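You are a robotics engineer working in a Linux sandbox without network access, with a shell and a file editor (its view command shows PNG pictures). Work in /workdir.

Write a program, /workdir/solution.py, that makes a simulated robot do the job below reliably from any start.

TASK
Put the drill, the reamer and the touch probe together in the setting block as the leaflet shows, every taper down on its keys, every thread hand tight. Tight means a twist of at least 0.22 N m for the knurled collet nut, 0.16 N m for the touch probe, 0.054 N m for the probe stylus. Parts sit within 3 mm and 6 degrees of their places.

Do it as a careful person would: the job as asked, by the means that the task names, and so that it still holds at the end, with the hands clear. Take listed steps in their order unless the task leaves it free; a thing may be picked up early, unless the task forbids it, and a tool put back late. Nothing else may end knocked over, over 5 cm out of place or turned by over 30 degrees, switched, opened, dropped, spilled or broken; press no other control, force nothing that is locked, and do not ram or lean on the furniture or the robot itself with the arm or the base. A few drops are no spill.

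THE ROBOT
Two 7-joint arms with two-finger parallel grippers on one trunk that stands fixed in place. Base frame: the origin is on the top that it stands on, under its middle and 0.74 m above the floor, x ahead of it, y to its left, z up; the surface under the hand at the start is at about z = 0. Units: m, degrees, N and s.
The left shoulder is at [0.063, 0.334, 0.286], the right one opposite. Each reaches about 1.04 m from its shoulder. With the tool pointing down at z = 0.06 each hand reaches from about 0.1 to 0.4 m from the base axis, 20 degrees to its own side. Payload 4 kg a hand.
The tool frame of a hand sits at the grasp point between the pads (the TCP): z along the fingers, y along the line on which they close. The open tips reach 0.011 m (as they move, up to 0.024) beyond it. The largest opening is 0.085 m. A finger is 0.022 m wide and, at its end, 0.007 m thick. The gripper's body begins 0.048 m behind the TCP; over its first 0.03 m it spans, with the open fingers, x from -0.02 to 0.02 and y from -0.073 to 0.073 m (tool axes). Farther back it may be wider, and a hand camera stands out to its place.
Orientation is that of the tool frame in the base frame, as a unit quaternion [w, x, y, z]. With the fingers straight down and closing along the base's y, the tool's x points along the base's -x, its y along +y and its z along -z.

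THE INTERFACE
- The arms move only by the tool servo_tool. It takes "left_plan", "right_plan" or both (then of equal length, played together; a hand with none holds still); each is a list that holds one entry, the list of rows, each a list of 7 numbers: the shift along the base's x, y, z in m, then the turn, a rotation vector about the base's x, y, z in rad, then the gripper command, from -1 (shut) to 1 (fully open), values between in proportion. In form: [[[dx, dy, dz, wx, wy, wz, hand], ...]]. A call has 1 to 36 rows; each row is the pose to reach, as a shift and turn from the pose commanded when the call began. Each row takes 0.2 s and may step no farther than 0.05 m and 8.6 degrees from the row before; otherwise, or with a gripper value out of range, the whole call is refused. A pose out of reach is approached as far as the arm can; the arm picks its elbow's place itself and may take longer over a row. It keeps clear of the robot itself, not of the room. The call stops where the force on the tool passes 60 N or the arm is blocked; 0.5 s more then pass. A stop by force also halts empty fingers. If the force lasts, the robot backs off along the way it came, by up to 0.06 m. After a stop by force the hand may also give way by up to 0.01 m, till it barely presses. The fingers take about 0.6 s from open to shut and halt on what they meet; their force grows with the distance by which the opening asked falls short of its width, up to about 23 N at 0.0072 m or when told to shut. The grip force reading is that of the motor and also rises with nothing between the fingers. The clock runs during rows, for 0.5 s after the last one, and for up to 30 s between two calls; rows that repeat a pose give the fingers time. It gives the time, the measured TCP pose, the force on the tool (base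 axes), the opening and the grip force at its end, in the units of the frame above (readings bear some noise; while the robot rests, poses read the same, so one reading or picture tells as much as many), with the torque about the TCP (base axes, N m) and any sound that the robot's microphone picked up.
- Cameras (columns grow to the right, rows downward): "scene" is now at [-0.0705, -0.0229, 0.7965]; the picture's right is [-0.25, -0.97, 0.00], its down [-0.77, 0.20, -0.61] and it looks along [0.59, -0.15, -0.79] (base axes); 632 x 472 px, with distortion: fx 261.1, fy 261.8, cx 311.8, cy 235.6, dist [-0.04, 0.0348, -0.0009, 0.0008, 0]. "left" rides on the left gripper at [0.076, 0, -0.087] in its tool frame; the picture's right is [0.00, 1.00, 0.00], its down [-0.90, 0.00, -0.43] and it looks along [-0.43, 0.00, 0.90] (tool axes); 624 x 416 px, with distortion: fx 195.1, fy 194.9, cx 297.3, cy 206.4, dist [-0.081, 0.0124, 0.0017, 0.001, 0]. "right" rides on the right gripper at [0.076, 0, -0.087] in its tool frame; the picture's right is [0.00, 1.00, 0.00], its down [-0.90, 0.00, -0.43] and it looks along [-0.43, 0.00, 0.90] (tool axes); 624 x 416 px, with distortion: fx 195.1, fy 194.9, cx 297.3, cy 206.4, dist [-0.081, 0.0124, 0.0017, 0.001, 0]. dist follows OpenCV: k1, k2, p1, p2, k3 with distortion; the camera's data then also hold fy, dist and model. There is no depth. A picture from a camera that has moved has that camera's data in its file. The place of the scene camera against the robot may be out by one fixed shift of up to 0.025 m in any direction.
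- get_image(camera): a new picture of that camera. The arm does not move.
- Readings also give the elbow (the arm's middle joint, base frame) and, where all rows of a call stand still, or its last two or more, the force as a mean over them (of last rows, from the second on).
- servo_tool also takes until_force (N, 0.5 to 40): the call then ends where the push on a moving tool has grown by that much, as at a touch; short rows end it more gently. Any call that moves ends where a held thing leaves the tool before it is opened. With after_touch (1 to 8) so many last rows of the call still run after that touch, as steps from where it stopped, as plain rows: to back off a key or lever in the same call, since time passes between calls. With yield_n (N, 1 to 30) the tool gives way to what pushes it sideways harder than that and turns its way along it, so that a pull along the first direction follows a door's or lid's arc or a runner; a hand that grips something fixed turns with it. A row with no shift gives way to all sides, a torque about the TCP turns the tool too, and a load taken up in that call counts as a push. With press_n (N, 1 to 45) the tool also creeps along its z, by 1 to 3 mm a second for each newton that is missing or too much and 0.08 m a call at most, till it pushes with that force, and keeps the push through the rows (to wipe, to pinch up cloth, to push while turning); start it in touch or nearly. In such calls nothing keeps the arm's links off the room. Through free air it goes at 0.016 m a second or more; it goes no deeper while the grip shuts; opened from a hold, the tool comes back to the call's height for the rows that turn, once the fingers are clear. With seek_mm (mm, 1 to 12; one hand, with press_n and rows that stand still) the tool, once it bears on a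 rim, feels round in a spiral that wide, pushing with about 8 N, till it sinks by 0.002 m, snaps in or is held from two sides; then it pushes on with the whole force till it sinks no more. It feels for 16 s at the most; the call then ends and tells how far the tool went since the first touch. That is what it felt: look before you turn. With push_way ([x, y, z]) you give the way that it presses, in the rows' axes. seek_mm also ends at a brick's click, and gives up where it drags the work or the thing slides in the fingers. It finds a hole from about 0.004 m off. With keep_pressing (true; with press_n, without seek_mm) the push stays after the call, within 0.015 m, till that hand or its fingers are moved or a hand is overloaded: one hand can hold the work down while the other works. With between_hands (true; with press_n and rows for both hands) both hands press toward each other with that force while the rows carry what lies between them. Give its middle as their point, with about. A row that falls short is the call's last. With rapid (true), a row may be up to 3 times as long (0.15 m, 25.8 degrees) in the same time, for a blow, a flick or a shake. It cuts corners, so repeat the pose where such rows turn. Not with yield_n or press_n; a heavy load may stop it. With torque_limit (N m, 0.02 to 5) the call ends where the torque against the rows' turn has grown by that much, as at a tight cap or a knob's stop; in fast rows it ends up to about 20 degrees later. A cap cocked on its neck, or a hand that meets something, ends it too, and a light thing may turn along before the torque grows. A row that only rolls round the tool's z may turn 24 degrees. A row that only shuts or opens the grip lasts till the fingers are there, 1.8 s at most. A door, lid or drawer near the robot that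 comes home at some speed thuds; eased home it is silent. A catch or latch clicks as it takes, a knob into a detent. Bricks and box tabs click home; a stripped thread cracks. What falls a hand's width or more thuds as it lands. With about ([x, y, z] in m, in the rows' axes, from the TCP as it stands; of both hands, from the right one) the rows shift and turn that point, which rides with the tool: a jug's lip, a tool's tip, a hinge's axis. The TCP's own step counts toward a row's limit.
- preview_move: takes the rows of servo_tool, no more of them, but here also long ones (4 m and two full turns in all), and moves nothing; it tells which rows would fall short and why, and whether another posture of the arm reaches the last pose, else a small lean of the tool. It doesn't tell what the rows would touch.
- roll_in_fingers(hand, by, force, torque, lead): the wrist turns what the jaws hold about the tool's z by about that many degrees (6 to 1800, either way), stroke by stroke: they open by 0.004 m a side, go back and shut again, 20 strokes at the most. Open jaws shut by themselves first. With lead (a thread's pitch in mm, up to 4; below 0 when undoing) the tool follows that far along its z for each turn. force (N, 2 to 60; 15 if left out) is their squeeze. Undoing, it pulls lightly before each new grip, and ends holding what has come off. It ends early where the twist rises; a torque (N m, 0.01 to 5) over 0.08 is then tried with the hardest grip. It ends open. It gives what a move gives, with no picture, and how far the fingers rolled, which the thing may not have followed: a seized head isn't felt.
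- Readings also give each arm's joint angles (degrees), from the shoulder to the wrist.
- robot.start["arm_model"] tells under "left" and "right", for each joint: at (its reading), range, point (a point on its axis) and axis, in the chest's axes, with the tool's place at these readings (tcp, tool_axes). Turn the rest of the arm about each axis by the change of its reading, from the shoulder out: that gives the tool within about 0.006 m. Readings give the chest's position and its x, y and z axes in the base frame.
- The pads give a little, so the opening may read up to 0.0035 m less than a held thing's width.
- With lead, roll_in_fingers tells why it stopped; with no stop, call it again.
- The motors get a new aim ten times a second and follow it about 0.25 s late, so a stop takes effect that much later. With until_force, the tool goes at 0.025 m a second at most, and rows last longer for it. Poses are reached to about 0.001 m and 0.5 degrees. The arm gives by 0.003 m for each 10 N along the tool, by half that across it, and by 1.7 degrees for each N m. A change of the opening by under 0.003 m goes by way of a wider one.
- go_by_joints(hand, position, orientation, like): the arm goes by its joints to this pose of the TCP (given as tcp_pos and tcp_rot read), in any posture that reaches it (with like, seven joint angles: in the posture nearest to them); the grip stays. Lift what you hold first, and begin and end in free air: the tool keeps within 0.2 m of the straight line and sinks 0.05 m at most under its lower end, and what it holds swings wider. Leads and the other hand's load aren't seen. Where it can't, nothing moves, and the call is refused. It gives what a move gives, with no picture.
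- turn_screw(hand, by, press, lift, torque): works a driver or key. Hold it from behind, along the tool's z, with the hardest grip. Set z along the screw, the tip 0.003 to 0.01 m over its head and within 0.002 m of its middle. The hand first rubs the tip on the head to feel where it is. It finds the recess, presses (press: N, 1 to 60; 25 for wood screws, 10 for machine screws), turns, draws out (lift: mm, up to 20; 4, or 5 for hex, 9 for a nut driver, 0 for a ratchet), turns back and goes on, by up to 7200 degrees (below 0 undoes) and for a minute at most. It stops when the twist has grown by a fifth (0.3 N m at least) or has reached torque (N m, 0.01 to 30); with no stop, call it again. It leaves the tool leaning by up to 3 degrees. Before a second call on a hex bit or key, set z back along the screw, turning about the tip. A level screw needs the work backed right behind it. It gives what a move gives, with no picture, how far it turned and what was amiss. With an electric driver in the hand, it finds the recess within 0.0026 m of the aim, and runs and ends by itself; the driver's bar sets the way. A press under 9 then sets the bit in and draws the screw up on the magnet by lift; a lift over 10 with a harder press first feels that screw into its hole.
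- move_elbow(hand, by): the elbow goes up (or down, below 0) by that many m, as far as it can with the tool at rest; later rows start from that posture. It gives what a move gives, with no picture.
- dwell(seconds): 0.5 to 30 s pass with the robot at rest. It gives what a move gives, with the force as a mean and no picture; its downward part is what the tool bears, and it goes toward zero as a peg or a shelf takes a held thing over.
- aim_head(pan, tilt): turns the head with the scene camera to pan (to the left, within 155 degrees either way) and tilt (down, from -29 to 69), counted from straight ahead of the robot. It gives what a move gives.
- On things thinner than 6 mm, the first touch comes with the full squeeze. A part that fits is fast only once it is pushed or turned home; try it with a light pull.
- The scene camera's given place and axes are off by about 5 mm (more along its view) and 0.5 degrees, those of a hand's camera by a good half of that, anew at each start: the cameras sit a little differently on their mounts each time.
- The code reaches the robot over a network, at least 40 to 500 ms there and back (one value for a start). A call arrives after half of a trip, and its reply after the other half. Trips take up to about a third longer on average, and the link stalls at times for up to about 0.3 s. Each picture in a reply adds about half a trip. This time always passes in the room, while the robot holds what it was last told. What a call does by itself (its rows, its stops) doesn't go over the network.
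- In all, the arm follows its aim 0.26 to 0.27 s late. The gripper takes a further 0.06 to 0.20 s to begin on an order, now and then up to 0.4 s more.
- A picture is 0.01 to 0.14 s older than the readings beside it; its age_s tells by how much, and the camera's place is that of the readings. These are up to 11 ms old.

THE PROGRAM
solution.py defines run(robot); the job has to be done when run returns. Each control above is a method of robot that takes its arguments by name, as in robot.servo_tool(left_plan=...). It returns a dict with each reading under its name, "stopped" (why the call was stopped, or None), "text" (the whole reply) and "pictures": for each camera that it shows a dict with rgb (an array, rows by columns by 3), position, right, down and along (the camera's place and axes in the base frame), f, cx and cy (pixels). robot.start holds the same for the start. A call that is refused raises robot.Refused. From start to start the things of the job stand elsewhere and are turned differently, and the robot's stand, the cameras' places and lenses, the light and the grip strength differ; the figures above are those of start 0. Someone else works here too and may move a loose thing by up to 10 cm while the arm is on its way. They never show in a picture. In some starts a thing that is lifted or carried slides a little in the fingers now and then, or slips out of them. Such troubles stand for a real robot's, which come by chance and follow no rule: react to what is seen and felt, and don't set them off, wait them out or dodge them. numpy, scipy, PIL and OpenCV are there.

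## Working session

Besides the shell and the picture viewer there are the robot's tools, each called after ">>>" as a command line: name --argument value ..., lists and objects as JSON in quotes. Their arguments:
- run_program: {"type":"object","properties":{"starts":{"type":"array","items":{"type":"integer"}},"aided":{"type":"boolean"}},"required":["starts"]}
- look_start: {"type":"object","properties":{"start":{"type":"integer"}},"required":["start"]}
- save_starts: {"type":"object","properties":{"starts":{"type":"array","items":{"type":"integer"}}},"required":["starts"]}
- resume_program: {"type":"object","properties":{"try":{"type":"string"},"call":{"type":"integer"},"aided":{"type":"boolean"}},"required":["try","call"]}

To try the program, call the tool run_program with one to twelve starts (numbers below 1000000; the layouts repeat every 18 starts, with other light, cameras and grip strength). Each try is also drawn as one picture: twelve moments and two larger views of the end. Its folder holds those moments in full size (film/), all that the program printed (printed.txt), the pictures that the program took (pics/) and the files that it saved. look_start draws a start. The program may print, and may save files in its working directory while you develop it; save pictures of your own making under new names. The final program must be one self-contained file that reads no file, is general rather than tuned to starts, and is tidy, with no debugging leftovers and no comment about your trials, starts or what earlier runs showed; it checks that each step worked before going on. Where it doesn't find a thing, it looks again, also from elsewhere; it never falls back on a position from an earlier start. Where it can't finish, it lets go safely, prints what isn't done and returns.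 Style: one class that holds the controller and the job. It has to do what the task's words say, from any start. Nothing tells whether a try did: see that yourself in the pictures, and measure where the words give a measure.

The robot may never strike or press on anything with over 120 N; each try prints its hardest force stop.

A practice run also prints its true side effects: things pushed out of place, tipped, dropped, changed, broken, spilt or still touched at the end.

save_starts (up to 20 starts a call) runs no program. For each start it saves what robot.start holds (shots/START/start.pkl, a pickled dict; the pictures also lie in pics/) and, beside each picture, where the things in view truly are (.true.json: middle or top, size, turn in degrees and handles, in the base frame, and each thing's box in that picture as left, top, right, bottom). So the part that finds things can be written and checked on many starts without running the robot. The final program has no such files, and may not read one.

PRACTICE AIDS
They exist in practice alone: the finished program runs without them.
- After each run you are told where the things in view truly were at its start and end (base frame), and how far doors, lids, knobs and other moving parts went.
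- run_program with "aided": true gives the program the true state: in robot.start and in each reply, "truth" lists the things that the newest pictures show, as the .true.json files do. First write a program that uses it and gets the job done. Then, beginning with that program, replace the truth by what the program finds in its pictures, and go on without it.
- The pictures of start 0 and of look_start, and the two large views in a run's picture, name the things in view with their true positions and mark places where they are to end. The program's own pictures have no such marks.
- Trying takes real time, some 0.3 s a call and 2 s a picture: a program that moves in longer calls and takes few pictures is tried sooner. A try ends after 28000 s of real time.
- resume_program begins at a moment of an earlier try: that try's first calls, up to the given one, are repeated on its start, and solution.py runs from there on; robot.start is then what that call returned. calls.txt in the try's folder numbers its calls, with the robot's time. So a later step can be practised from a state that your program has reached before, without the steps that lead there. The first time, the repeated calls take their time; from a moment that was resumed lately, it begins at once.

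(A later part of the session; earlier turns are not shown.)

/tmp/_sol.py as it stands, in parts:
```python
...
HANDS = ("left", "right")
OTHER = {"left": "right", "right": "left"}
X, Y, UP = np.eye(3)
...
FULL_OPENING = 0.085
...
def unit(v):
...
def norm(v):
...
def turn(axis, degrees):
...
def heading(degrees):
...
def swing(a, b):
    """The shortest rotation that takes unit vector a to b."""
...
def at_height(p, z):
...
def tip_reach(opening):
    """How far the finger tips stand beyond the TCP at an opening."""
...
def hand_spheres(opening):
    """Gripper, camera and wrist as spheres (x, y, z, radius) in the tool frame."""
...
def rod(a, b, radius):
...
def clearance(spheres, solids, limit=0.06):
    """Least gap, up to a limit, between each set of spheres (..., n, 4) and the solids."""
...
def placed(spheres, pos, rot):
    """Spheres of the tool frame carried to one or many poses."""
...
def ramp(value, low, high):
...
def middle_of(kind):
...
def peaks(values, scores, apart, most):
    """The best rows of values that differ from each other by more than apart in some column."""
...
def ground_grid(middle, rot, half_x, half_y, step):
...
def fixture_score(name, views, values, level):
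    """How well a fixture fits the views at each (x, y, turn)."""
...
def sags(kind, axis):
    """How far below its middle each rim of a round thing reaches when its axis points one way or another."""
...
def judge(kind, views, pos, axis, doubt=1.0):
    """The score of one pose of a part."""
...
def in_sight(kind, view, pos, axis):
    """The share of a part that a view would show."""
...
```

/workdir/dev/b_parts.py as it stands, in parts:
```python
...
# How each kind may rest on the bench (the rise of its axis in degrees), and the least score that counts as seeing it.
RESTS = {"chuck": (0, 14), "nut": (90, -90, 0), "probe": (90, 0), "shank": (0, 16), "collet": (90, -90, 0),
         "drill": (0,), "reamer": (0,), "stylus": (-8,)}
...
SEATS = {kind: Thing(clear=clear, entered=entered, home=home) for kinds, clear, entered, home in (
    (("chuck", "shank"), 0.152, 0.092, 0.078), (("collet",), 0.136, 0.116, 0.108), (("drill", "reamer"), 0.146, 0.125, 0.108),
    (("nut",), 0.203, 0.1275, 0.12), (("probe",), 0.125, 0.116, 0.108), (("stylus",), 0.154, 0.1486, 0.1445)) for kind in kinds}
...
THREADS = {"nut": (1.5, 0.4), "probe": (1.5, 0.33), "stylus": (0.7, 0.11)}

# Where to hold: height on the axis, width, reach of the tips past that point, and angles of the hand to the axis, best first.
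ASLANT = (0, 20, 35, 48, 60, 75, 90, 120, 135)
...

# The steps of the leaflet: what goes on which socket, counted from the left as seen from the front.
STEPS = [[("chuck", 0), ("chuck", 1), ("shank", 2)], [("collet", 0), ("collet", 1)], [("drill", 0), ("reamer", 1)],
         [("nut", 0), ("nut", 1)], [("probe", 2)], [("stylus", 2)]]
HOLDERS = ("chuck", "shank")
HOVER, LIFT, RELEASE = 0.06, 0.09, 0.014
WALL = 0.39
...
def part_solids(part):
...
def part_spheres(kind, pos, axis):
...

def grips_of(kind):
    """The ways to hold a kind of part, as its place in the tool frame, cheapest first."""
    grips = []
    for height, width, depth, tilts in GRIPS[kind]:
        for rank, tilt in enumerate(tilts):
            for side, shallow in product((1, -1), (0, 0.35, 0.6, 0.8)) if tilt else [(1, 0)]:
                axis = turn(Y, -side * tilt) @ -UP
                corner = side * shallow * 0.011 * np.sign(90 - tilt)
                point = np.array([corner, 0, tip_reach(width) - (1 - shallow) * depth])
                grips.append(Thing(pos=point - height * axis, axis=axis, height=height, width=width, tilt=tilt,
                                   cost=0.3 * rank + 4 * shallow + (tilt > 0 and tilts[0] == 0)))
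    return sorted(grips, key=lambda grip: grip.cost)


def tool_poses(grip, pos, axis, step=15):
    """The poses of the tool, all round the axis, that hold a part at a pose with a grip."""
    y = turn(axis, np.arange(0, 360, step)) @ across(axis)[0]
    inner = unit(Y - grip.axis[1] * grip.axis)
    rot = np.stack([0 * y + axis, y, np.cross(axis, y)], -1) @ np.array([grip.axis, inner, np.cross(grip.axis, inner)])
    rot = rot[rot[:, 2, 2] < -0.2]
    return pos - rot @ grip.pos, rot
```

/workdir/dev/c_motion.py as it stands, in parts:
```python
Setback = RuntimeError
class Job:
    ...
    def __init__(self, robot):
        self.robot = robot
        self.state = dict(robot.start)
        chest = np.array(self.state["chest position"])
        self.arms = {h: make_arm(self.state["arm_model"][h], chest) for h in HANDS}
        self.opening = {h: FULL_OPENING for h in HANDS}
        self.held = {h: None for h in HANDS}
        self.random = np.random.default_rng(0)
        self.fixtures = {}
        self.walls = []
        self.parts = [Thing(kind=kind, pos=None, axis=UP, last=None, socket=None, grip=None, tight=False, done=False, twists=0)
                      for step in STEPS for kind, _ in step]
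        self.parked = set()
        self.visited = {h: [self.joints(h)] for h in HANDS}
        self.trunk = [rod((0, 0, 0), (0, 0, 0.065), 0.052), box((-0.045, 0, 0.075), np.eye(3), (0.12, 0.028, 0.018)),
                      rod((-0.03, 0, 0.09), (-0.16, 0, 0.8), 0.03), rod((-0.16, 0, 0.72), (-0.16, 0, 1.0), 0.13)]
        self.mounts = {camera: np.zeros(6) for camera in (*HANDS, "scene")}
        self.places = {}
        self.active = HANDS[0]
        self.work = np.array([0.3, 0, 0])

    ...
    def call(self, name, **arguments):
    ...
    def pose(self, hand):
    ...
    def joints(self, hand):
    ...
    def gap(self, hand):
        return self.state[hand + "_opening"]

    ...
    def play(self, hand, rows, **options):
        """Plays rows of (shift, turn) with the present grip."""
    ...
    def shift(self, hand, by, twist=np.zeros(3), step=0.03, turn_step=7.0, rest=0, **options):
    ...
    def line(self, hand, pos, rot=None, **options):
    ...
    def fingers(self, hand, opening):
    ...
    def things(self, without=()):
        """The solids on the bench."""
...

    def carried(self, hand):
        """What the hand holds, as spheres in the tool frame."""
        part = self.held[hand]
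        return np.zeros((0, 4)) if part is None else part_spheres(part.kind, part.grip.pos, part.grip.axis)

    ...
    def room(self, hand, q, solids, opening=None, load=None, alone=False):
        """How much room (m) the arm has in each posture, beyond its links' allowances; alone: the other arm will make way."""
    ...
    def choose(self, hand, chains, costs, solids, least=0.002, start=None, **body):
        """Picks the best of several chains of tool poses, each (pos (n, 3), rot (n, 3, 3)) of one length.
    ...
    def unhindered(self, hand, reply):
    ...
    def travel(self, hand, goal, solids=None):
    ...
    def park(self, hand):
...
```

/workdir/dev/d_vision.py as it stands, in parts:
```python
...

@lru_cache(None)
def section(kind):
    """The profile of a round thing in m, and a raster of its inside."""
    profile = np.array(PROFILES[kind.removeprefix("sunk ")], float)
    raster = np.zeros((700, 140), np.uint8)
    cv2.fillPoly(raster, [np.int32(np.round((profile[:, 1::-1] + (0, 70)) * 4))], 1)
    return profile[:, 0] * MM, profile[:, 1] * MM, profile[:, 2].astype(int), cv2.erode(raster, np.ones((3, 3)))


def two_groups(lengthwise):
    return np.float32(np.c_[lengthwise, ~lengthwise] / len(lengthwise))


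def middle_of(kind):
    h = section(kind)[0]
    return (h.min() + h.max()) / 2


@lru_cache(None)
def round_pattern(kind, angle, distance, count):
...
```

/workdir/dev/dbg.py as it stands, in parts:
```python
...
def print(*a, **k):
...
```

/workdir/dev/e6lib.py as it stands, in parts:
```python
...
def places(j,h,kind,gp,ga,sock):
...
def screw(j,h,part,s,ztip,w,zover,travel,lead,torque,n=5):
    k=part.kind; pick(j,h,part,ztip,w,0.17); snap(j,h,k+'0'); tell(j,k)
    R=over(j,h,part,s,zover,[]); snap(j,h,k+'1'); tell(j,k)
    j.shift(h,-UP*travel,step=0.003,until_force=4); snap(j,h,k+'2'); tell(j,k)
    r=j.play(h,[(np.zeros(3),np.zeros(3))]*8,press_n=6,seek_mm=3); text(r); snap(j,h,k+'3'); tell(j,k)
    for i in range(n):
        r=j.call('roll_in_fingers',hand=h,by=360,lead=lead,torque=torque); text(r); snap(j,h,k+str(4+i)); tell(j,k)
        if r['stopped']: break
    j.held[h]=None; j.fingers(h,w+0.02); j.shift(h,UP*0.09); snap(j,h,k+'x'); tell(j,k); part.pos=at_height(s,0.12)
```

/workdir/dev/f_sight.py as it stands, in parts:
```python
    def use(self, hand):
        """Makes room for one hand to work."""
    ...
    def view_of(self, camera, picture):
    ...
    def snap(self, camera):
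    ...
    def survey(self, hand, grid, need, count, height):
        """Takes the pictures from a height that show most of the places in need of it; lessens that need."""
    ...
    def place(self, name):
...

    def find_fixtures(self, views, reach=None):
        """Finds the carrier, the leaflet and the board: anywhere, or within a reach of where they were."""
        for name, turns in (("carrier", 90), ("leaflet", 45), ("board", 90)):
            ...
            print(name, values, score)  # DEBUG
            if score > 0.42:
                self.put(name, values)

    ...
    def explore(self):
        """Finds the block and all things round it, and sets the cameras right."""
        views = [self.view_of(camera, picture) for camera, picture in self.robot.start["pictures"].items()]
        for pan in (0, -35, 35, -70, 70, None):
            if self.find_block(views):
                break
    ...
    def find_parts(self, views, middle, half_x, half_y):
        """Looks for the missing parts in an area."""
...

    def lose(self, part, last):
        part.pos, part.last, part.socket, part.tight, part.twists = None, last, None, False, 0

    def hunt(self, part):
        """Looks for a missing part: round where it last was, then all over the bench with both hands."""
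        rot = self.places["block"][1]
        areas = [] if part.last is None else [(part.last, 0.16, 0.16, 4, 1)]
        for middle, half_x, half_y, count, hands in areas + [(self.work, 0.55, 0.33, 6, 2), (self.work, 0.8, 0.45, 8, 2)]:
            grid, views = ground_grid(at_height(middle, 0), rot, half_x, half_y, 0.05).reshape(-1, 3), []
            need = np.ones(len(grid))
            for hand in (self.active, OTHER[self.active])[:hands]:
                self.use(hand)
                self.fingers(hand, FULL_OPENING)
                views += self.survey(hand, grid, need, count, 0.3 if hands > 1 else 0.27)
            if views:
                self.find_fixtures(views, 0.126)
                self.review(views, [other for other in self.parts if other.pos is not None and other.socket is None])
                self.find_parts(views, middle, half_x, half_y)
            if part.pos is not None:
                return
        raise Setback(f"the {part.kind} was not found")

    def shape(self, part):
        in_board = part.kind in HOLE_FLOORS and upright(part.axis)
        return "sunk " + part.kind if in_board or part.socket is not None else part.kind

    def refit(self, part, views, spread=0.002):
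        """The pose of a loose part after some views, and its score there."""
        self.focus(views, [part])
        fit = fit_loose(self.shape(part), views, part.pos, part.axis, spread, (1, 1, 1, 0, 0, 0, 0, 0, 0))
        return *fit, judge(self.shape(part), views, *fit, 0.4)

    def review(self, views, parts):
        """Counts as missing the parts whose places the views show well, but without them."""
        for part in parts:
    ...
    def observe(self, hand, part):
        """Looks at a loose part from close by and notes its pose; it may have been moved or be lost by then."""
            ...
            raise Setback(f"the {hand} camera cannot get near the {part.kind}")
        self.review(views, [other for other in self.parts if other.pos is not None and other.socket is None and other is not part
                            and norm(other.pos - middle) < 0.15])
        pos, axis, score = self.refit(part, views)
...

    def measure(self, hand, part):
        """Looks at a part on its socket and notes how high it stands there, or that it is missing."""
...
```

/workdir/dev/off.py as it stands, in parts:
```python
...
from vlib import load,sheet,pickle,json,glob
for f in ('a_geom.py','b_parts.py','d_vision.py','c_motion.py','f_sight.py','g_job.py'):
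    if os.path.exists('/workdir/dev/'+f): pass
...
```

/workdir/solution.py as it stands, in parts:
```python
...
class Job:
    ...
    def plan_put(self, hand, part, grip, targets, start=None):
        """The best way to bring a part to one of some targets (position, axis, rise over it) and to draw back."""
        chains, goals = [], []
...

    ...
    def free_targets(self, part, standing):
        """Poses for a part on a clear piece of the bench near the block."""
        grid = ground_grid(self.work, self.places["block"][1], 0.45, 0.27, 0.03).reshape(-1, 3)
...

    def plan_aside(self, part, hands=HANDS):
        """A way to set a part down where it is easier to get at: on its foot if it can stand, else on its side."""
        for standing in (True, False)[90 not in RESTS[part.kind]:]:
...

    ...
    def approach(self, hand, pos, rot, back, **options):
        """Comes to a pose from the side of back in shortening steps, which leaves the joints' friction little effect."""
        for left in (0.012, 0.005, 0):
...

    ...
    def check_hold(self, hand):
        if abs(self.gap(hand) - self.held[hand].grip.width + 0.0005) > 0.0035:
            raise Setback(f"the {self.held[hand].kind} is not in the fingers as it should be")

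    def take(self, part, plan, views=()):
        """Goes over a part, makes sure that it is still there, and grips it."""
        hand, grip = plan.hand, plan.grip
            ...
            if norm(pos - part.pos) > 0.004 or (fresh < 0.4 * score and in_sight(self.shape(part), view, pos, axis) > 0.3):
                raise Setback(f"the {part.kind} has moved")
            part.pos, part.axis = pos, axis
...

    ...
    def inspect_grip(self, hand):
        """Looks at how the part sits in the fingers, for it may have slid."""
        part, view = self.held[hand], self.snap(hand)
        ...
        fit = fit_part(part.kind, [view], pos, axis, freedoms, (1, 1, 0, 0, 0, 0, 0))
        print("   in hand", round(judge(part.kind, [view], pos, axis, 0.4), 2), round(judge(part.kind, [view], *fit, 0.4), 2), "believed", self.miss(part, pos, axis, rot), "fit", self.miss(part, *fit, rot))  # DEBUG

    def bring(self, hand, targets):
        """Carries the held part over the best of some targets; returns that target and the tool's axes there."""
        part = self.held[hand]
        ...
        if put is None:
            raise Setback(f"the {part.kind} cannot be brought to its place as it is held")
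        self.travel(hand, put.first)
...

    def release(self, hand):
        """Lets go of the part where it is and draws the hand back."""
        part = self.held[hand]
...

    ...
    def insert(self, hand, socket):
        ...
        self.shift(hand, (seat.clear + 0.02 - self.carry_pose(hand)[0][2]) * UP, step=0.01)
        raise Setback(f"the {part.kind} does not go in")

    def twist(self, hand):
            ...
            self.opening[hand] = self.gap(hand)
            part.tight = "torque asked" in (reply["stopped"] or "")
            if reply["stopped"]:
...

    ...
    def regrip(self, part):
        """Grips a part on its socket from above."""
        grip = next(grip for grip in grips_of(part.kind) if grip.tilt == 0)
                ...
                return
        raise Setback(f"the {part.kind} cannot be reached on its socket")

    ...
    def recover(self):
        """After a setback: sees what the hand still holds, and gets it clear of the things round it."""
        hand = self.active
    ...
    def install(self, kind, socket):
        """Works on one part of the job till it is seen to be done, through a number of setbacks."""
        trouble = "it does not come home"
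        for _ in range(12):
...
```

```bash
cd /workdir/dev; python - <<'E'
s=open('b_parts.py').read()
a=s.index('# Where to hold'); b=s.index('# The steps of the leaflet')
s=s[:a]+'''# Where to hold: height on the axis, width, reach of the tips past that point, how firm that is, and the angles of the
# hand to the axis, best first. A weak grip may sag and serves to move a part aside; a slight one only to pull it along.
FIRM, WEAK, SLIGHT = range(3)
ASLANT = (0, 20, 35, 48, 60, 75, 90, 120, 135)
ACROSS = (90, 75, 110, 55, 130, 40, 145)
ON_HOLDER = [(0.012, 0.046, 0.013, FIRM, (55, 45, 65, 75, 35, 90, 110, 130)), (-0.014, 0.03, 0.011, SLIGHT, (90, 110, 130)),
             (-0.034, 0.0245, 0.008, SLIGHT, ACROSS), (-0.057, 0.0106, 0.004, SLIGHT, ACROSS)]
GRIPS = {
    "chuck": ON_HOLDER + [(0.043, 0.0315, 0.011, FIRM, (0,)), (0.038, 0.0318, 0.011, WEAK, (75, 90, 55, 40))],
    "shank": ON_HOLDER + [(0.026, 0.032, 0.0035, FIRM, (0,)), (0.033, 0.032, 0.011, WEAK, (90, 75))],
    "collet": [(0.03, 0.025, 0.0045, FIRM, ASLANT), (0.02, 0.025, 0.008, WEAK, (90, 120, 135, 160, 180))],
    "drill": [(0.07, 0.01, 0.012, FIRM, ASLANT), (0.02, 0.01, 0.012, WEAK, ACROSS)],
    "reamer": [(0.06, 0.0095, 0.012, FIRM, ASLANT), (0.02, 0.01, 0.012, WEAK, ACROSS)],
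    "nut": [(0.016, 0.043, 0.006, FIRM, ASLANT), (0.008, 0.043, 0.006, WEAK, (160, 180))],
    "probe": [(0.016, 0.044, 0.008, FIRM, ASLANT), (0.008, 0.044, 0.006, WEAK, (160, 180))],
    "stylus": [(0.015, 0.0128, 0.005, FIRM, ASLANT)],
}

'''+s[b:]
a=s.index('def grips_of'); b=s.index('def tool_poses')
s=s[:a]+'''@lru_cache(None)
def grips_of(kind):
    """The ways to hold a kind of part, as its place in the tool frame, cheapest first."""
    grips = []
    for height, width, depth, hold, tilts in GRIPS[kind]:
        for rank, tilt in enumerate(tilts):
            for side, shallow in product((1, -1), (0, 0.35, 0.6, 0.8)) if tilt % 180 else [(1, 0)]:
                axis = turn(Y, -side * tilt) @ -UP
                corner = side * shallow * 0.011 * np.sign(90 - tilt)
                point = np.array([corner, 0, tip_reach(width) - (1 - shallow) * depth])
                grip = Thing(kind=kind, pos=point - height * axis, axis=axis, height=height, width=width, tilt=tilt,
                             hold=min(hold + (shallow > 0.5 + 0.2 * (hold == FIRM) and kind in HOLDERS), SLIGHT),
                             cost=0.3 * rank + 4 * shallow + 2 * hold + (tilt > 0 and tilts[0] == 0))
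                if clearance(hand_spheres(width), part_solids(grip)) > -0.002:
                    grips.append(grip)
    return sorted(grips, key=lambda grip: grip.cost)


'''+s[b:]
s=s.replace('RESTS = {"chuck": (0, 14),','RESTS = {"chuck": (0, 14, -90),')
s=s.replace("HOVER, LIFT, RELEASE = 0.06, 0.09, 0.014","HOVER, LIFT, RELEASE, SLIDE = 0.06, 0.09, 0.014, 0.012")
open('b_parts.py','w').write(s)

s=open('c_motion.py').read()
s=s.replace("""Thing(kind=kind, pos=None, axis=UP, last=None, socket=None, grip=None, tight=False, done=False, twists=0)
                      for step""","""Thing(kind=kind, pos=None, axis=UP, last=None, socket=None, grip=None, tight=False, done=False,
                            twists=0, misses=0) for step""")
s=s.replace("""    def carried(self, hand):""","""    def feet(self, radius):
        return [rod(at_height(arm.shoulder, 0), arm.shoulder, radius) for arm in self.arms.values()]

    def carried(self, hand):""")
open('c_motion.py','w').write(s)

s=open('f_sight.py').read()
s=s.replace('''    def find_fixtures(self, views, reach=None):
        """Finds the carrier, the leaflet and the board: anywhere, or within a reach of where they were."""''','''    def find_fixtures(self, views, reach=None, lead=-1.0):
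        """Finds the carrier, the leaflet and the board: anywhere, or near where they were if they fit better by a lead."""''')
s=s.replace('''            if score > 0.42:
''','''            before = fixture_score(name, views, self.place(name)[None], 1)[0] if name in self.places else 0
            if score > max(0.42, before + lead):
''')
s=s.replace('''        views = [self.view_of(camera, picture) for camera, picture in self.robot.start["pictures"].items()]
''','''        views = [self.snap(camera) for camera in ("scene", *HANDS)]
''')
a=s.index('    def lose(self'); b=s.index('    def shape(self')
s=s[:a]+'''    def lose(self, part, last):
        part.pos, part.last, part.socket, part.tight, part.done, part.twists = None, last, None, False, False, 0

    def loose(self):
        return [part for part in self.parts if part.pos is not None and part.socket is None]

    def sweep(self, middle, half_x, half_y, count, hands, height):
        """Surveys an area, checks the things that should be there and looks for the missing ones."""
        grid, views = ground_grid(at_height(middle, 0), self.places["block"][1], half_x, half_y, 0.05).reshape(-1, 3), []
        need = np.ones(len(grid))
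        for hand in hands:
            self.use(hand)
            self.fingers(hand, FULL_OPENING)
            views += self.survey(hand, grid, need, count, height)
        if views:
            self.find_fixtures(views, 0.126, 0.25)
            self.review(views, self.loose())
            self.find_parts(views, middle, half_x, half_y)

    def hunt(self, part, sockets):
        """Looks for a missing part: round where it last was, on some sockets, then all over the bench with both hands."""
        last, part.last = part.last, None
        if last is not None:
            self.sweep(last, 0.16, 0.16, 4, [self.active], 0.27)
        for half_x, half_y, count in ((0.55, 0.33, 6), (0.8, 0.45, 8)):
            for socket in sockets:
                if part.pos is None:
                    part.socket = socket
                    self.measure(self.active, part)
            if part.pos is None and sockets:
                self.sweep(self.work, half_x, half_y, count, [self.active, OTHER[self.active]], 0.3)
        part.last = None

'''+s[b:]
s=s.replace('''        self.review(views, [other for other in self.parts if other.pos is not None and other.socket is None and other is not part
                            and norm(other.pos - middle) < 0.15])''','''        self.review(views, [other for other in self.loose() if other is not part and norm(other.pos - middle) < 0.15])''')
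open('f_sight.py','w').write(s)
E
cat > g_job.py <<'E'

    # ------------------------------------------------------------ planning how to hold a part

    def plan_pick(self, hand, part, grip, move=LIFT * UP, spin_room=0):
        """The best way for a hand to come to a part with a grip, and to move it or else to twist it."""
        pos, rot = tool_poses(grip, part.pos, part.axis)
        others = self.things([part])
        shut = placed(hand_spheres(grip.width), pos, rot)
        keep = ((shut[..., 2] - shut[..., 3]).min(-1) > 0.0008) & (clearance(shut, others) > 0.0003)
        pos, rot, best = pos[keep], rot[keep], None
        for margin, price in ((0.02, 0), (0.012, 0.8), (0.007, 2)) if keep.any() else ():
            opening = grip.width + margin
            gap = clearance(placed(hand_spheres(opening), pos, rot), others)
            costs = price + 2 * ramp(gap, 0.01, 0) + 8 * np.abs(rot[:, 2, 1])
            chains = []
            for p, r in zip(pos, rot):
                way = [p - back * r[:, 2] for back in (HOVER, 0.04, 0.025, 0.012, 0)]
                turns = [turn(UP, -angle) @ r for angle in range(20, spin_room + 1, 20)]
                way += [p] * len(turns) or [p + share * move for share in (0.12, 0.3, 0.5, 0.75, 1)]
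                chains.append((np.array(way), np.array([r] * (len(way) - len(turns)) + turns)))
            found = self.choose(hand, chains, costs, others, 0.0005, opening=opening, load=np.zeros((0, 4)), alone=True)
            if found and (best is None or found.cost < best.cost):
                best = Thing(**vars(found), part=part, hand=hand, grip=grip, opening=opening, rot=rot[found.index], move=move)
            if best and gap[best.index] > 0.008:
                break
        return best

    def plan_put(self, hand, part, grip, targets, start=None):
        """The best way to bring a part to one of some targets (position, axis, rise over it) and to draw back."""
        chains, goals = [], []
        for target in targets:
            for p, r in zip(*tool_poses(grip, *target[:2], 15 if len(targets) < 3 else 45)):
                way = [p + rise * UP for rise in np.linspace(target[2], 0, 5)] + [p - back * r[:, 2] for back in (0.03, HOVER)]
                chains.append((np.array(way), np.array([r] * 7)))
                goals.append((target, r))
        best = self.choose(hand, chains, [3 * abs(r[2, 1]) for _, r in goals], self.things([part]), 0.001, start,
                           opening=grip.width + RELEASE, load=np.zeros((0, 4)), alone=True)
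        return best and Thing(**vars(best), target=goals[best.index][0], rot=goals[best.index][1])

    def plan(self, part, targets, hold, hands, move=LIFT * UP):
        """The best hand, grip and way to make a move with a part and to take it on to one of some targets, or None."""
        best = None
        for grip, hand in product(grips_of(part.kind), hands):
            price = grip.cost + 1.2 * (hand != self.active)
            if grip.hold > hold or (best and price + 0.5 + best.total / 5 > best.total):
                continue
            pick = self.plan_pick(hand, part, grip, move)
            if pick and not (best and price + pick.cost > best.total):
                put = self.plan_put(hand, part, grip, targets, pick.last) if targets else Thing(cost=0)
                if put and not (best and price + pick.cost + put.cost > best.total):
                    best = Thing(**vars(pick), total=price + pick.cost + put.cost, targets=targets)
        return best

    def seat_target(self, kind, socket):
        seat = SEATS[kind]
        return [(self.socket(socket, seat.entered - 0.003), UP, seat.clear - seat.entered + 0.025)]

    def free_targets(self, part, standing):
        """Poses for a part on a clear piece of the bench near the block."""
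        grid = ground_grid(self.work, self.places["block"][1], 0.45, 0.27, 0.03).reshape(-1, 3)
        gap = clearance(np.c_[grid + 0.01 * UP, np.zeros(len(grid))][:, None], self.things() + self.trunk + self.feet(0.15), 0.11)
        spots = peaks(grid, 8 * gap - norm(grid - self.work) + self.random.uniform(0, 0.1, len(grid)) - 9 * (gap < 0.075), 0.08, 4)
        axes = [UP] if standing else [heading(angle) for angle in self.random.uniform(0, 60) + np.arange(0, 360, 60)]
        return [(spot + (sags(part.kind, axis).max() + 0.002) * UP - middle_of(part.kind) * axis, axis, LIFT)
                for spot in spots for axis in axes]

    def plan_seat(self, part, socket, hands=HANDS):
        """A way to take a part straight to its socket."""
        return self.plan(part, self.seat_target(part.kind, socket), FIRM, hands)

    def plan_aside(self, part, hands=HANDS):
        """A way to set a part down where it is easier to get at: on its foot if it can stand, else on its side."""
        for standing in (True, False)[90 not in RESTS[part.kind]:]:
            plan = self.plan(part, self.free_targets(part, standing), WEAK, hands)
            if plan:
                return plan
        return None

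    def plan_pull(self, part, hands=HANDS):
        """A way to pull a part along the bench, out of a place where it cannot be lifted."""
        moves = np.array([length * heading(angle) for length in (0.04, 0.07, 0.1) for angle in range(0, 360, 10)])
        body = part_spheres(part.kind, part.pos + 0.002 * UP, part.axis)
        way = placed(body, np.linspace(0 * moves, moves, 12), np.eye(3))
        gap = clearance(way, self.things([part]) + self.trunk + self.walls + self.feet(0.06), 0.07)
        gain = 30 * (gap[-1] - gap[0]) + 0.5 * np.abs(unit(moves) @ part.axis) - 9 * (gap.min(0) < min(gap[0, 0], 0) - 0.002)
        for move in peaks(moves[gain > 0], gain[gain > 0], 0.029, 5):
            plan = self.plan(part, [], SLIGHT, hands, move)
            if plan:
                return plan
        return None

    def plan_room(self, part):
        """A way to move another part, if that is what keeps the hand from this one."""
        others = [other for other in self.loose() if other is not part and self.shape(other) == other.kind]
        for other in sorted(others, key=lambda other: norm(other.pos - part.pos))[:3]:
            pos, other.pos = other.pos, None
            helps = self.plan(part, [], WEAK, HANDS)
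            other.pos = pos
            for planner in (self.plan_aside, self.plan_pull) if helps else ():
                plan = planner(other)
                if plan:
                    return plan, partial(planner, other)
        return None, None

    # ------------------------------------------------------------ handling a part

    def approach(self, hand, pos, rot, back, **options):
        """Comes to a pose from the side of back in shortening steps, which leaves the joints' friction little effect."""
        for left in (0.012, 0.005, 0):
            reply = self.line(hand, pos + left * back, rot, rest=int(left < 0.01), **options)
            if reply["stopped"]:
                return norm(self.pose(hand)[0] - pos)
        return 0

    def carry_pose(self, hand):
        pos, rot = self.pose(hand)
        grip = self.held[hand].grip
        return pos + rot @ grip.pos, rot @ grip.axis

    def holds_well(self, hand):
        return abs(self.gap(hand) - self.held[hand].grip.width + 0.0005) < 0.0035

    def check_hold(self, hand):
        if not self.holds_well(hand):
            raise Setback(f"the {self.held[hand].kind} is not in the fingers as it should be")

    def take(self, plan, views=()):
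        """Goes over a part, makes sure that it is still there, and grips it."""
        part, hand, grip = plan.part, plan.hand, plan.grip
        self.use(hand)
        self.fingers(hand, plan.opening)
        self.travel(hand, plan.first)
        if views:
            view = self.snap(hand)
            pos, axis, score = self.refit(part, [*views, view])
            fresh = judge(self.shape(part), [view], pos, axis, 0.01)
            print("   hover", round(score, 2), round(fresh, 2), round(in_sight(self.shape(part), view, pos, axis), 2), (pos - part.pos) * 1000, self.miss(part, pos, axis))  # DEBUG
            if norm(pos - part.pos) > 0.004 or (fresh < 0.4 * score and in_sight(self.shape(part), view, pos, axis) > 0.3):
                raise Setback(f"the {part.kind} has moved")
            part.pos, part.axis = pos, axis
        rot = swing(plan.rot @ grip.axis, part.axis) @ plan.rot
        if self.approach(hand, part.pos - rot @ grip.pos, rot, -rot[:, 2], until_force=8) > 0.003:
            raise Setback(f"the hand met something on its way to the {part.kind}")
        self.fingers(hand, 0)
        pos, rot = self.pose(hand)
        point, axis = (part.pos + grip.height * part.axis - pos) @ rot * (1, 0, 1), unit(part.axis @ rot * (1, 0, 1))
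        part.grip, part.misses = Thing(**{**vars(grip), "pos": point - grip.height * axis, "axis": axis}), 0
        self.held[hand] = part
        if not self.holds_well(hand):
            self.release(hand)
            raise Setback(f"the fingers missed the {part.kind}")
        self.inspect_grip(hand)  # DEBUG

    def lift(self, hand):
        part = self.held[hand]
        part.socket, part.tight, part.twists = None, False, 0
        self.unhindered(hand, self.shift(hand, 0.03 * UP, step=0.005, until_force=25))
        self.unhindered(hand, self.shift(hand, (LIFT - 0.03) * UP, step=0.015))

    def pull(self, hand, move):
        self.shift(hand, 0.002 * UP)
        self.shift(hand, move, step=0.004, until_force=10)
        self.shift(hand, -0.002 * UP)
        self.release(hand)

    def inspect_grip(self, hand):
        """Looks at how the part sits in the fingers, for it may have slid."""
        part, view = self.held[hand], self.snap(hand)
        (tcp, rot), (pos, axis) = self.pose(hand), self.carry_pose(hand)
        print("   in hand", part.kind, part.grip.tilt, round(part.grip.cost, 1), "believed", self.miss(part, pos, axis, rot))  # DEBUG

    def bring(self, hand, targets):
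        """Carries the held part over the best of some targets; returns that target and the tool's axes there."""
        part = self.held[hand]
        put = self.plan_put(hand, part, part.grip, targets)
        if put is None:
            part.misses += 2
            raise Setback(f"the {part.kind} cannot be brought to its place as it is held")
        self.travel(hand, put.first)
        self.inspect_grip(hand)
        return put.target, swing(put.rot @ part.grip.axis, put.target[1]) @ put.rot

    def release(self, hand):
        """Lets go of the part where it is and draws the hand back."""
        part = self.held[hand]
        part.pos, part.axis = self.carry_pose(hand)
        if part.socket is not None:
            part.pos, part.axis = self.socket(part.socket, part.pos[2]), UP
        elif abs(part.axis[2]) > 0.985:
            part.axis = np.sign(part.axis[2]) * UP
        self.fingers(hand, max(part.grip.width, self.gap(hand)) + RELEASE)
        self.held[hand] = None
        self.shift(hand, -self.pose(hand)[1][:, 2] * (HOVER if part.grip.tilt else LIFT), step=0.015)

    def set_down(self, hand, targets=None):
        """Puts the held part on a clear piece of the bench."""
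        part = self.held[hand]
        for standing in (True, False)[90 not in RESTS[part.kind]:] if targets is None else ():
            targets = self.free_targets(part, standing)
            if self.plan_put(hand, part, part.grip, targets):
                break
        (pos, _, _), rot = self.bring(hand, targets)
        pos = pos - rot @ part.grip.pos
        if not self.line(hand, pos + 0.015 * UP, rot, until_force=3)["stopped"]:
            self.line(hand, pos - 0.006 * UP, rot, step=0.002, until_force=3)
        if self.gap(hand) < 0.0015:
            raise Setback(f"the {part.kind} has slipped out")
        self.release(hand)

    def press(self, hand, **options):
        self.play(hand, [(np.zeros(3), np.zeros(3))] * 8, press_n=7, push_way=[0, 0, -1], **options)

    def insert(self, hand, socket):
        """Lowers the held part into or onto its place by feel; tells whether it is surely in."""
        def height():
            if self.gap(hand) < 0.0015:
                raise Setback(f"the {part.kind} has slipped out")
            print("   foot", self.carry_pose(hand)[0] - self.socket(socket, 0))  # DEBUG
            return self.carry_pose(hand)[0][2]

        part = self.held[hand]
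        seat = SEATS[part.kind]
        rot = self.bring(hand, self.seat_target(part.kind, socket))[1]
        base = self.socket(socket, 0) - rot @ part.grip.pos
        touched = self.approach(hand, base + seat.clear * UP, rot, UP, until_force=5)
        if not touched and seat.clear - seat.entered > 0.05:
            touched = self.line(hand, base + (seat.entered + 0.022) * UP, rot, step=0.005, rest=1, until_force=5)["stopped"]
        if not touched:
            self.line(hand, base + (seat.home - 0.003) * UP, rot, step=0.0025, until_force=4)
        if height() > min(seat.entered, seat.home + 0.008):
            self.press(hand)
        if height() > seat.entered:
            self.press(hand, seek_mm=4 + 3 * part.misses)
        if height() > seat.entered + SLIDE:
            part.misses += 1
            self.shift(hand, max(0.02, seat.clear + 0.02 - height()) * UP, step=0.01)
            raise Setback(f"the {part.kind} does not go in")
        part.socket = socket
        return height() < seat.entered

    def twist(self, hand):
        """Turns a holder till it has dropped over its keys and they stop it, or a thread till it is tight."""
        part = self.held[hand]
        part.twists += 1
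        if part.kind in HOLDERS:
            reply = self.shift(hand, np.zeros(3), -np.radians(180) * UP, press_n=6, torque_limit=0.15)
            part.tight = "torque" in (reply["stopped"] or "")
            return
        pitch, torque = THREADS[part.kind]
        for _ in range(2):
            reply = self.call("roll_in_fingers", hand=hand, by=900, lead=pitch, torque=torque)
            self.opening[hand] = self.gap(hand)
            part.tight = "torque asked" in (reply["stopped"] or "")
            if reply["stopped"]:
                break

    def unscrew(self, hand):
        for _ in range(2):
            if self.call("roll_in_fingers", hand=hand, by=-900, lead=-THREADS[self.held[hand].kind][0])["stopped"]:
                break
        self.fingers(hand, 0)

    # ------------------------------------------------------------ the job

    def pick_up(self, plan, replan):
        """Looks at a part closely, plans anew and grips it; returns the plan, or None if things have changed."""
        self.use(plan.hand)
        views = self.observe(plan.hand, plan.part)
        plan = views and (replan([plan.hand]) or replan())
        if plan:
            print("   plan", plan.part.kind, plan.hand, plan.grip.tilt, plan.grip.height, round(plan.grip.cost, 1), round(plan.opening, 3), round(plan.total, 1), replan.func.__name__)  # DEBUG
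            self.take(plan, views)
        return plan or None

    def move_aside(self, plan, replan):
        plan = self.pick_up(plan, replan)
        if plan and plan.targets:
            self.lift(plan.hand)
            self.set_down(plan.hand, plan.targets)
        elif plan:
            self.pull(plan.hand, plan.move)

    def fetch(self, items):
        """Lifts a part for one of some empty places; where none can be taken as it lies, it makes one easier to get at."""
        for part in self.parts:
            if part.pos is None:
                self.hunt(part, [socket for kind, socket in items if kind == part.kind])
                if part.socket is not None:
                    return
        choices = [(part, socket) for kind, socket in items for part in self.loose() if part.kind == kind]
        if not choices:
            raise Setback(f"the {items[0][0]} was not found")
        for kind, socket in items:
            plans = [plan for part, place in choices if place == socket and (plan := self.plan_seat(part, socket))]
            if plans:
                plan = min(plans, key=lambda plan: plan.total)
                plan = self.pick_up(plan, partial(self.plan_seat, plan.part, socket))
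                if plan:
                    self.lift(plan.hand)
                return
        parts = [part for part in self.loose() if any(part is choice for choice, _ in choices)]
        for planner, part in product((self.plan_aside, self.plan_pull), parts):
            plan = planner(part)
            if plan:
                return self.move_aside(plan, partial(planner, part))
        for part in parts:
            plan, replan = self.plan_room(part)
            if plan:
                return self.move_aside(plan, replan)
        for part in parts:
            self.observe(self.active, part)
        raise Setback(f"the {parts[0].kind} cannot be gripped where it is")

    def deliver(self, hand, items):
        """Puts the held part in an empty place of its kind, or back on the bench if it is not held well for that."""
        part = self.held[hand]
        sockets = [socket for kind, socket in items if kind == part.kind and part.grip.hold == FIRM
                   and self.plan_put(hand, part, part.grip, self.seat_target(kind, socket))]
        if not sockets or part.misses > 1 or not self.holds_well(hand):
            return self.set_down(hand)
        if self.insert(hand, sockets[0]) and part.grip.tilt == 0 and part.kind in (*HOLDERS, *THREADS):
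            self.twist(hand)
        self.release(hand)

    def regrip(self, part):
        """Grips a part on its socket from above."""
        grip = next(grip for grip in grips_of(part.kind) if grip.tilt == 0)
        for hand in (self.active, OTHER[self.active]):
            plan = self.plan_pick(hand, part, grip, spin_room=180 if part.kind in HOLDERS else 20)
            if plan:
                return self.take(plan)
        raise Setback(f"the {part.kind} cannot be reached on its socket")

    def finish(self, part):
        """Measures a part on its socket; if it is not home and tight, twists it on or takes it out again."""
        seat, turned = SEATS[part.kind], part.kind in (*HOLDERS, *THREADS)
        self.measure(self.active, part)
        part.done = part.pos is not None and part.pos[2] < seat.home + 0.003 and (part.tight or not turned)
        if part.done or part.pos is None:
            return
        jammed = part.twists > 2 or (part.tight and part.kind in THREADS)
        self.regrip(part)
        if turned and part.pos[2] < seat.entered + 0.001 and not jammed:
            self.twist(self.active)
            self.release(self.active)
        else:
            if part.twists and part.kind in THREADS:
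                self.unscrew(self.active)
            self.lift(self.active)

    def advance(self, step):
        """Does what is next for a step of the leaflet."""
        placed_parts = [part for part in self.parts if (part.kind, part.socket) in step]
        empty = [item for item in step if item not in [(part.kind, part.socket) for part in placed_parts]]
        unfinished = [part for part in placed_parts if not part.done]
        if self.held[self.active]:
            self.deliver(self.active, empty)
        elif unfinished:
            self.finish(unfinished[0])
        else:
            self.fetch(empty)

    def recover(self):
        """After a setback: sees what the hand still holds, and gets it clear of the things round it."""
        hand = self.active
        part, (pos, rot) = self.held[hand], self.pose(hand)
        if part and part.socket is not None:
            self.release(hand)
        elif part and self.shift(hand, np.zeros(3), rest=1)[hand + "_opening"] < 0.0015:
            self.held[hand] = None
            self.lose(part, pos)
        if self.room(hand, self.joints(hand), self.things()) < 0.012:
            self.shift(hand, 0.05 * (UP if self.held[hand] else -rot[:, 2]), step=0.01, until_force=15)

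    def persist(self, action, finished, passes):
        """Repeats an action till its end is reached, through setbacks."""
        trouble = "it does not come home"
        for _ in range(passes):
            try:
                print("==", self.state["t"], sum(p.done for p in self.parts))  # DEBUG
                action()
            except (Setback, self.robot.Refused) as setback:
                trouble = setback
                print("SETBACK", setback)  # DEBUG
                self.recover()
            if finished():
                return
        raise Setback(trouble)

    def open_items(self, step):
        return [item for item in step if item not in [(part.kind, part.socket) for part in self.parts if part.done]]

    def work_through(self):
        self.persist(self.explore, lambda: self.loose(), 3)
        for step in STEPS:
            self.persist(partial(self.advance, step), lambda: not self.open_items(step), 12 + 8 * len(step))
        self.park(self.active)
E
python - <<'E'
from off import *
import collections
for k in GRIPS:
    d=collections.defaultdict(list)
    for g in grips_of(k):
        if g.axis[0]>=-1e-9: d[g.height,g.tilt].append(g.hold)
    print(k,len(grips_of(k)),{f'{a*1000:.0f}/{b}':''.join(map(str,v)) for (a,b),v in sorted(d.items())})
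E
```

```text
chuck 199 {'-57/40': '2', '-57/55': '22', '-57/75': '222', '-57/90': '2222', '-57/110': '2', '-57/130': '222', '-57/145': '2222', '-34/40': '222', '-34/55': '2222', '-34/75': '2222', '-34/90': '2222', '-34/110': '2222', '-34/130': '2222', '-34/145': '2222', '-14/90': '2222', '-14/110': '2', '-14/130': '22', '12/35': '0001', '12/45': '0001', '12/55': '0001', '12/65': '0001', '12/75': '0001', '12/90': '0001', '12/110': '0001', '12/130': '0001', '38/40': '1122', '38/55': '1122', '38/75': '112', '38/90': '1122', '43/0': '0'}
shank 179 {'-57/40': '2', '-57/55': '22', '-57/75': '222', '-57/90': '2222', '-57/110': '2', '-57/130': '222', '-57/145': '2222', '-34/40': '222', '-34/55': '2222', '-34/75': '2222', '-34/90': '2222', '-34/110': '2222', '-34/130': '2222', '-34/145': '2222', '-14/90': '2222', '-14/110': '2', '-14/130': '22', '12/35': '0001', '12/45': '0001', '12/55': '0001', '12/65': '0001', '12/75': '0001', '12/90': '0001', '12/110': '0001', '12/130': '0001', '26/0': '0', '33/75': '1', '33/90': '1122'}
collet 98 {'20/90': '1111', '20/120': '1111', '20/135': '1111', '20/160': '1111', '20/180': '1', '30/0': '0', '30/20': '0000', '30/35': '0000', '30/48': '0000', '30/60': '0000', '30/75': '0000', '30/90': '0000', '30/120': '0000', '30/135': '0000'}
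drill 121 {'20/40': '1111', '20/55': '1111', '20/75': '1111', '20/90': '1111', '20/110': '1111', '20/130': '1111', '20/145': '1111', '70/0': '0', '70/20': '0000', '70/35': '0000', '70/48': '0000', '70/60': '0000', '70/75': '0000', '70/90': '0000', '70/120': '0000', '70/135': '0000'}
reamer 121 {'20/40': '1111', '20/55': '1111', '20/75': '1111', '20/90': '1111', '20/110': '1111', '20/130': '1111', '20/145': '1111', '60/0': '0', '60/20': '0000', '60/35': '0000', '60/48': '0000', '60/60': '0000', '60/75': '0000', '60/90': '0000', '60/120': '0000', '60/135': '0000'}
nut 74 {'8/160': '1111', '8/180': '1', '16/0': '0', '16/20': '0000', '16/35': '0000', '16/48': '0000', '16/60': '0000', '16/75': '0000', '16/90': '0000', '16/120': '0000', '16/135': '0000'}
probe 74 {'8/160': '1111', '8/180': '1', '16/0': '0', '16/20': '0000', '16/35': '0000', '16/48': '0000', '16/60': '0000', '16/75': '0000', '16/90': '0000', '16/120': '0000', '16/135': '0000'}
stylus 65 {'15/0': '0', '15/20': '0000', '15/35': '0000', '15/48': '0000', '15/60': '0000', '15/75': '0000', '15/90': '0000', '15/120': '0000', '15/135': '0000'}
```

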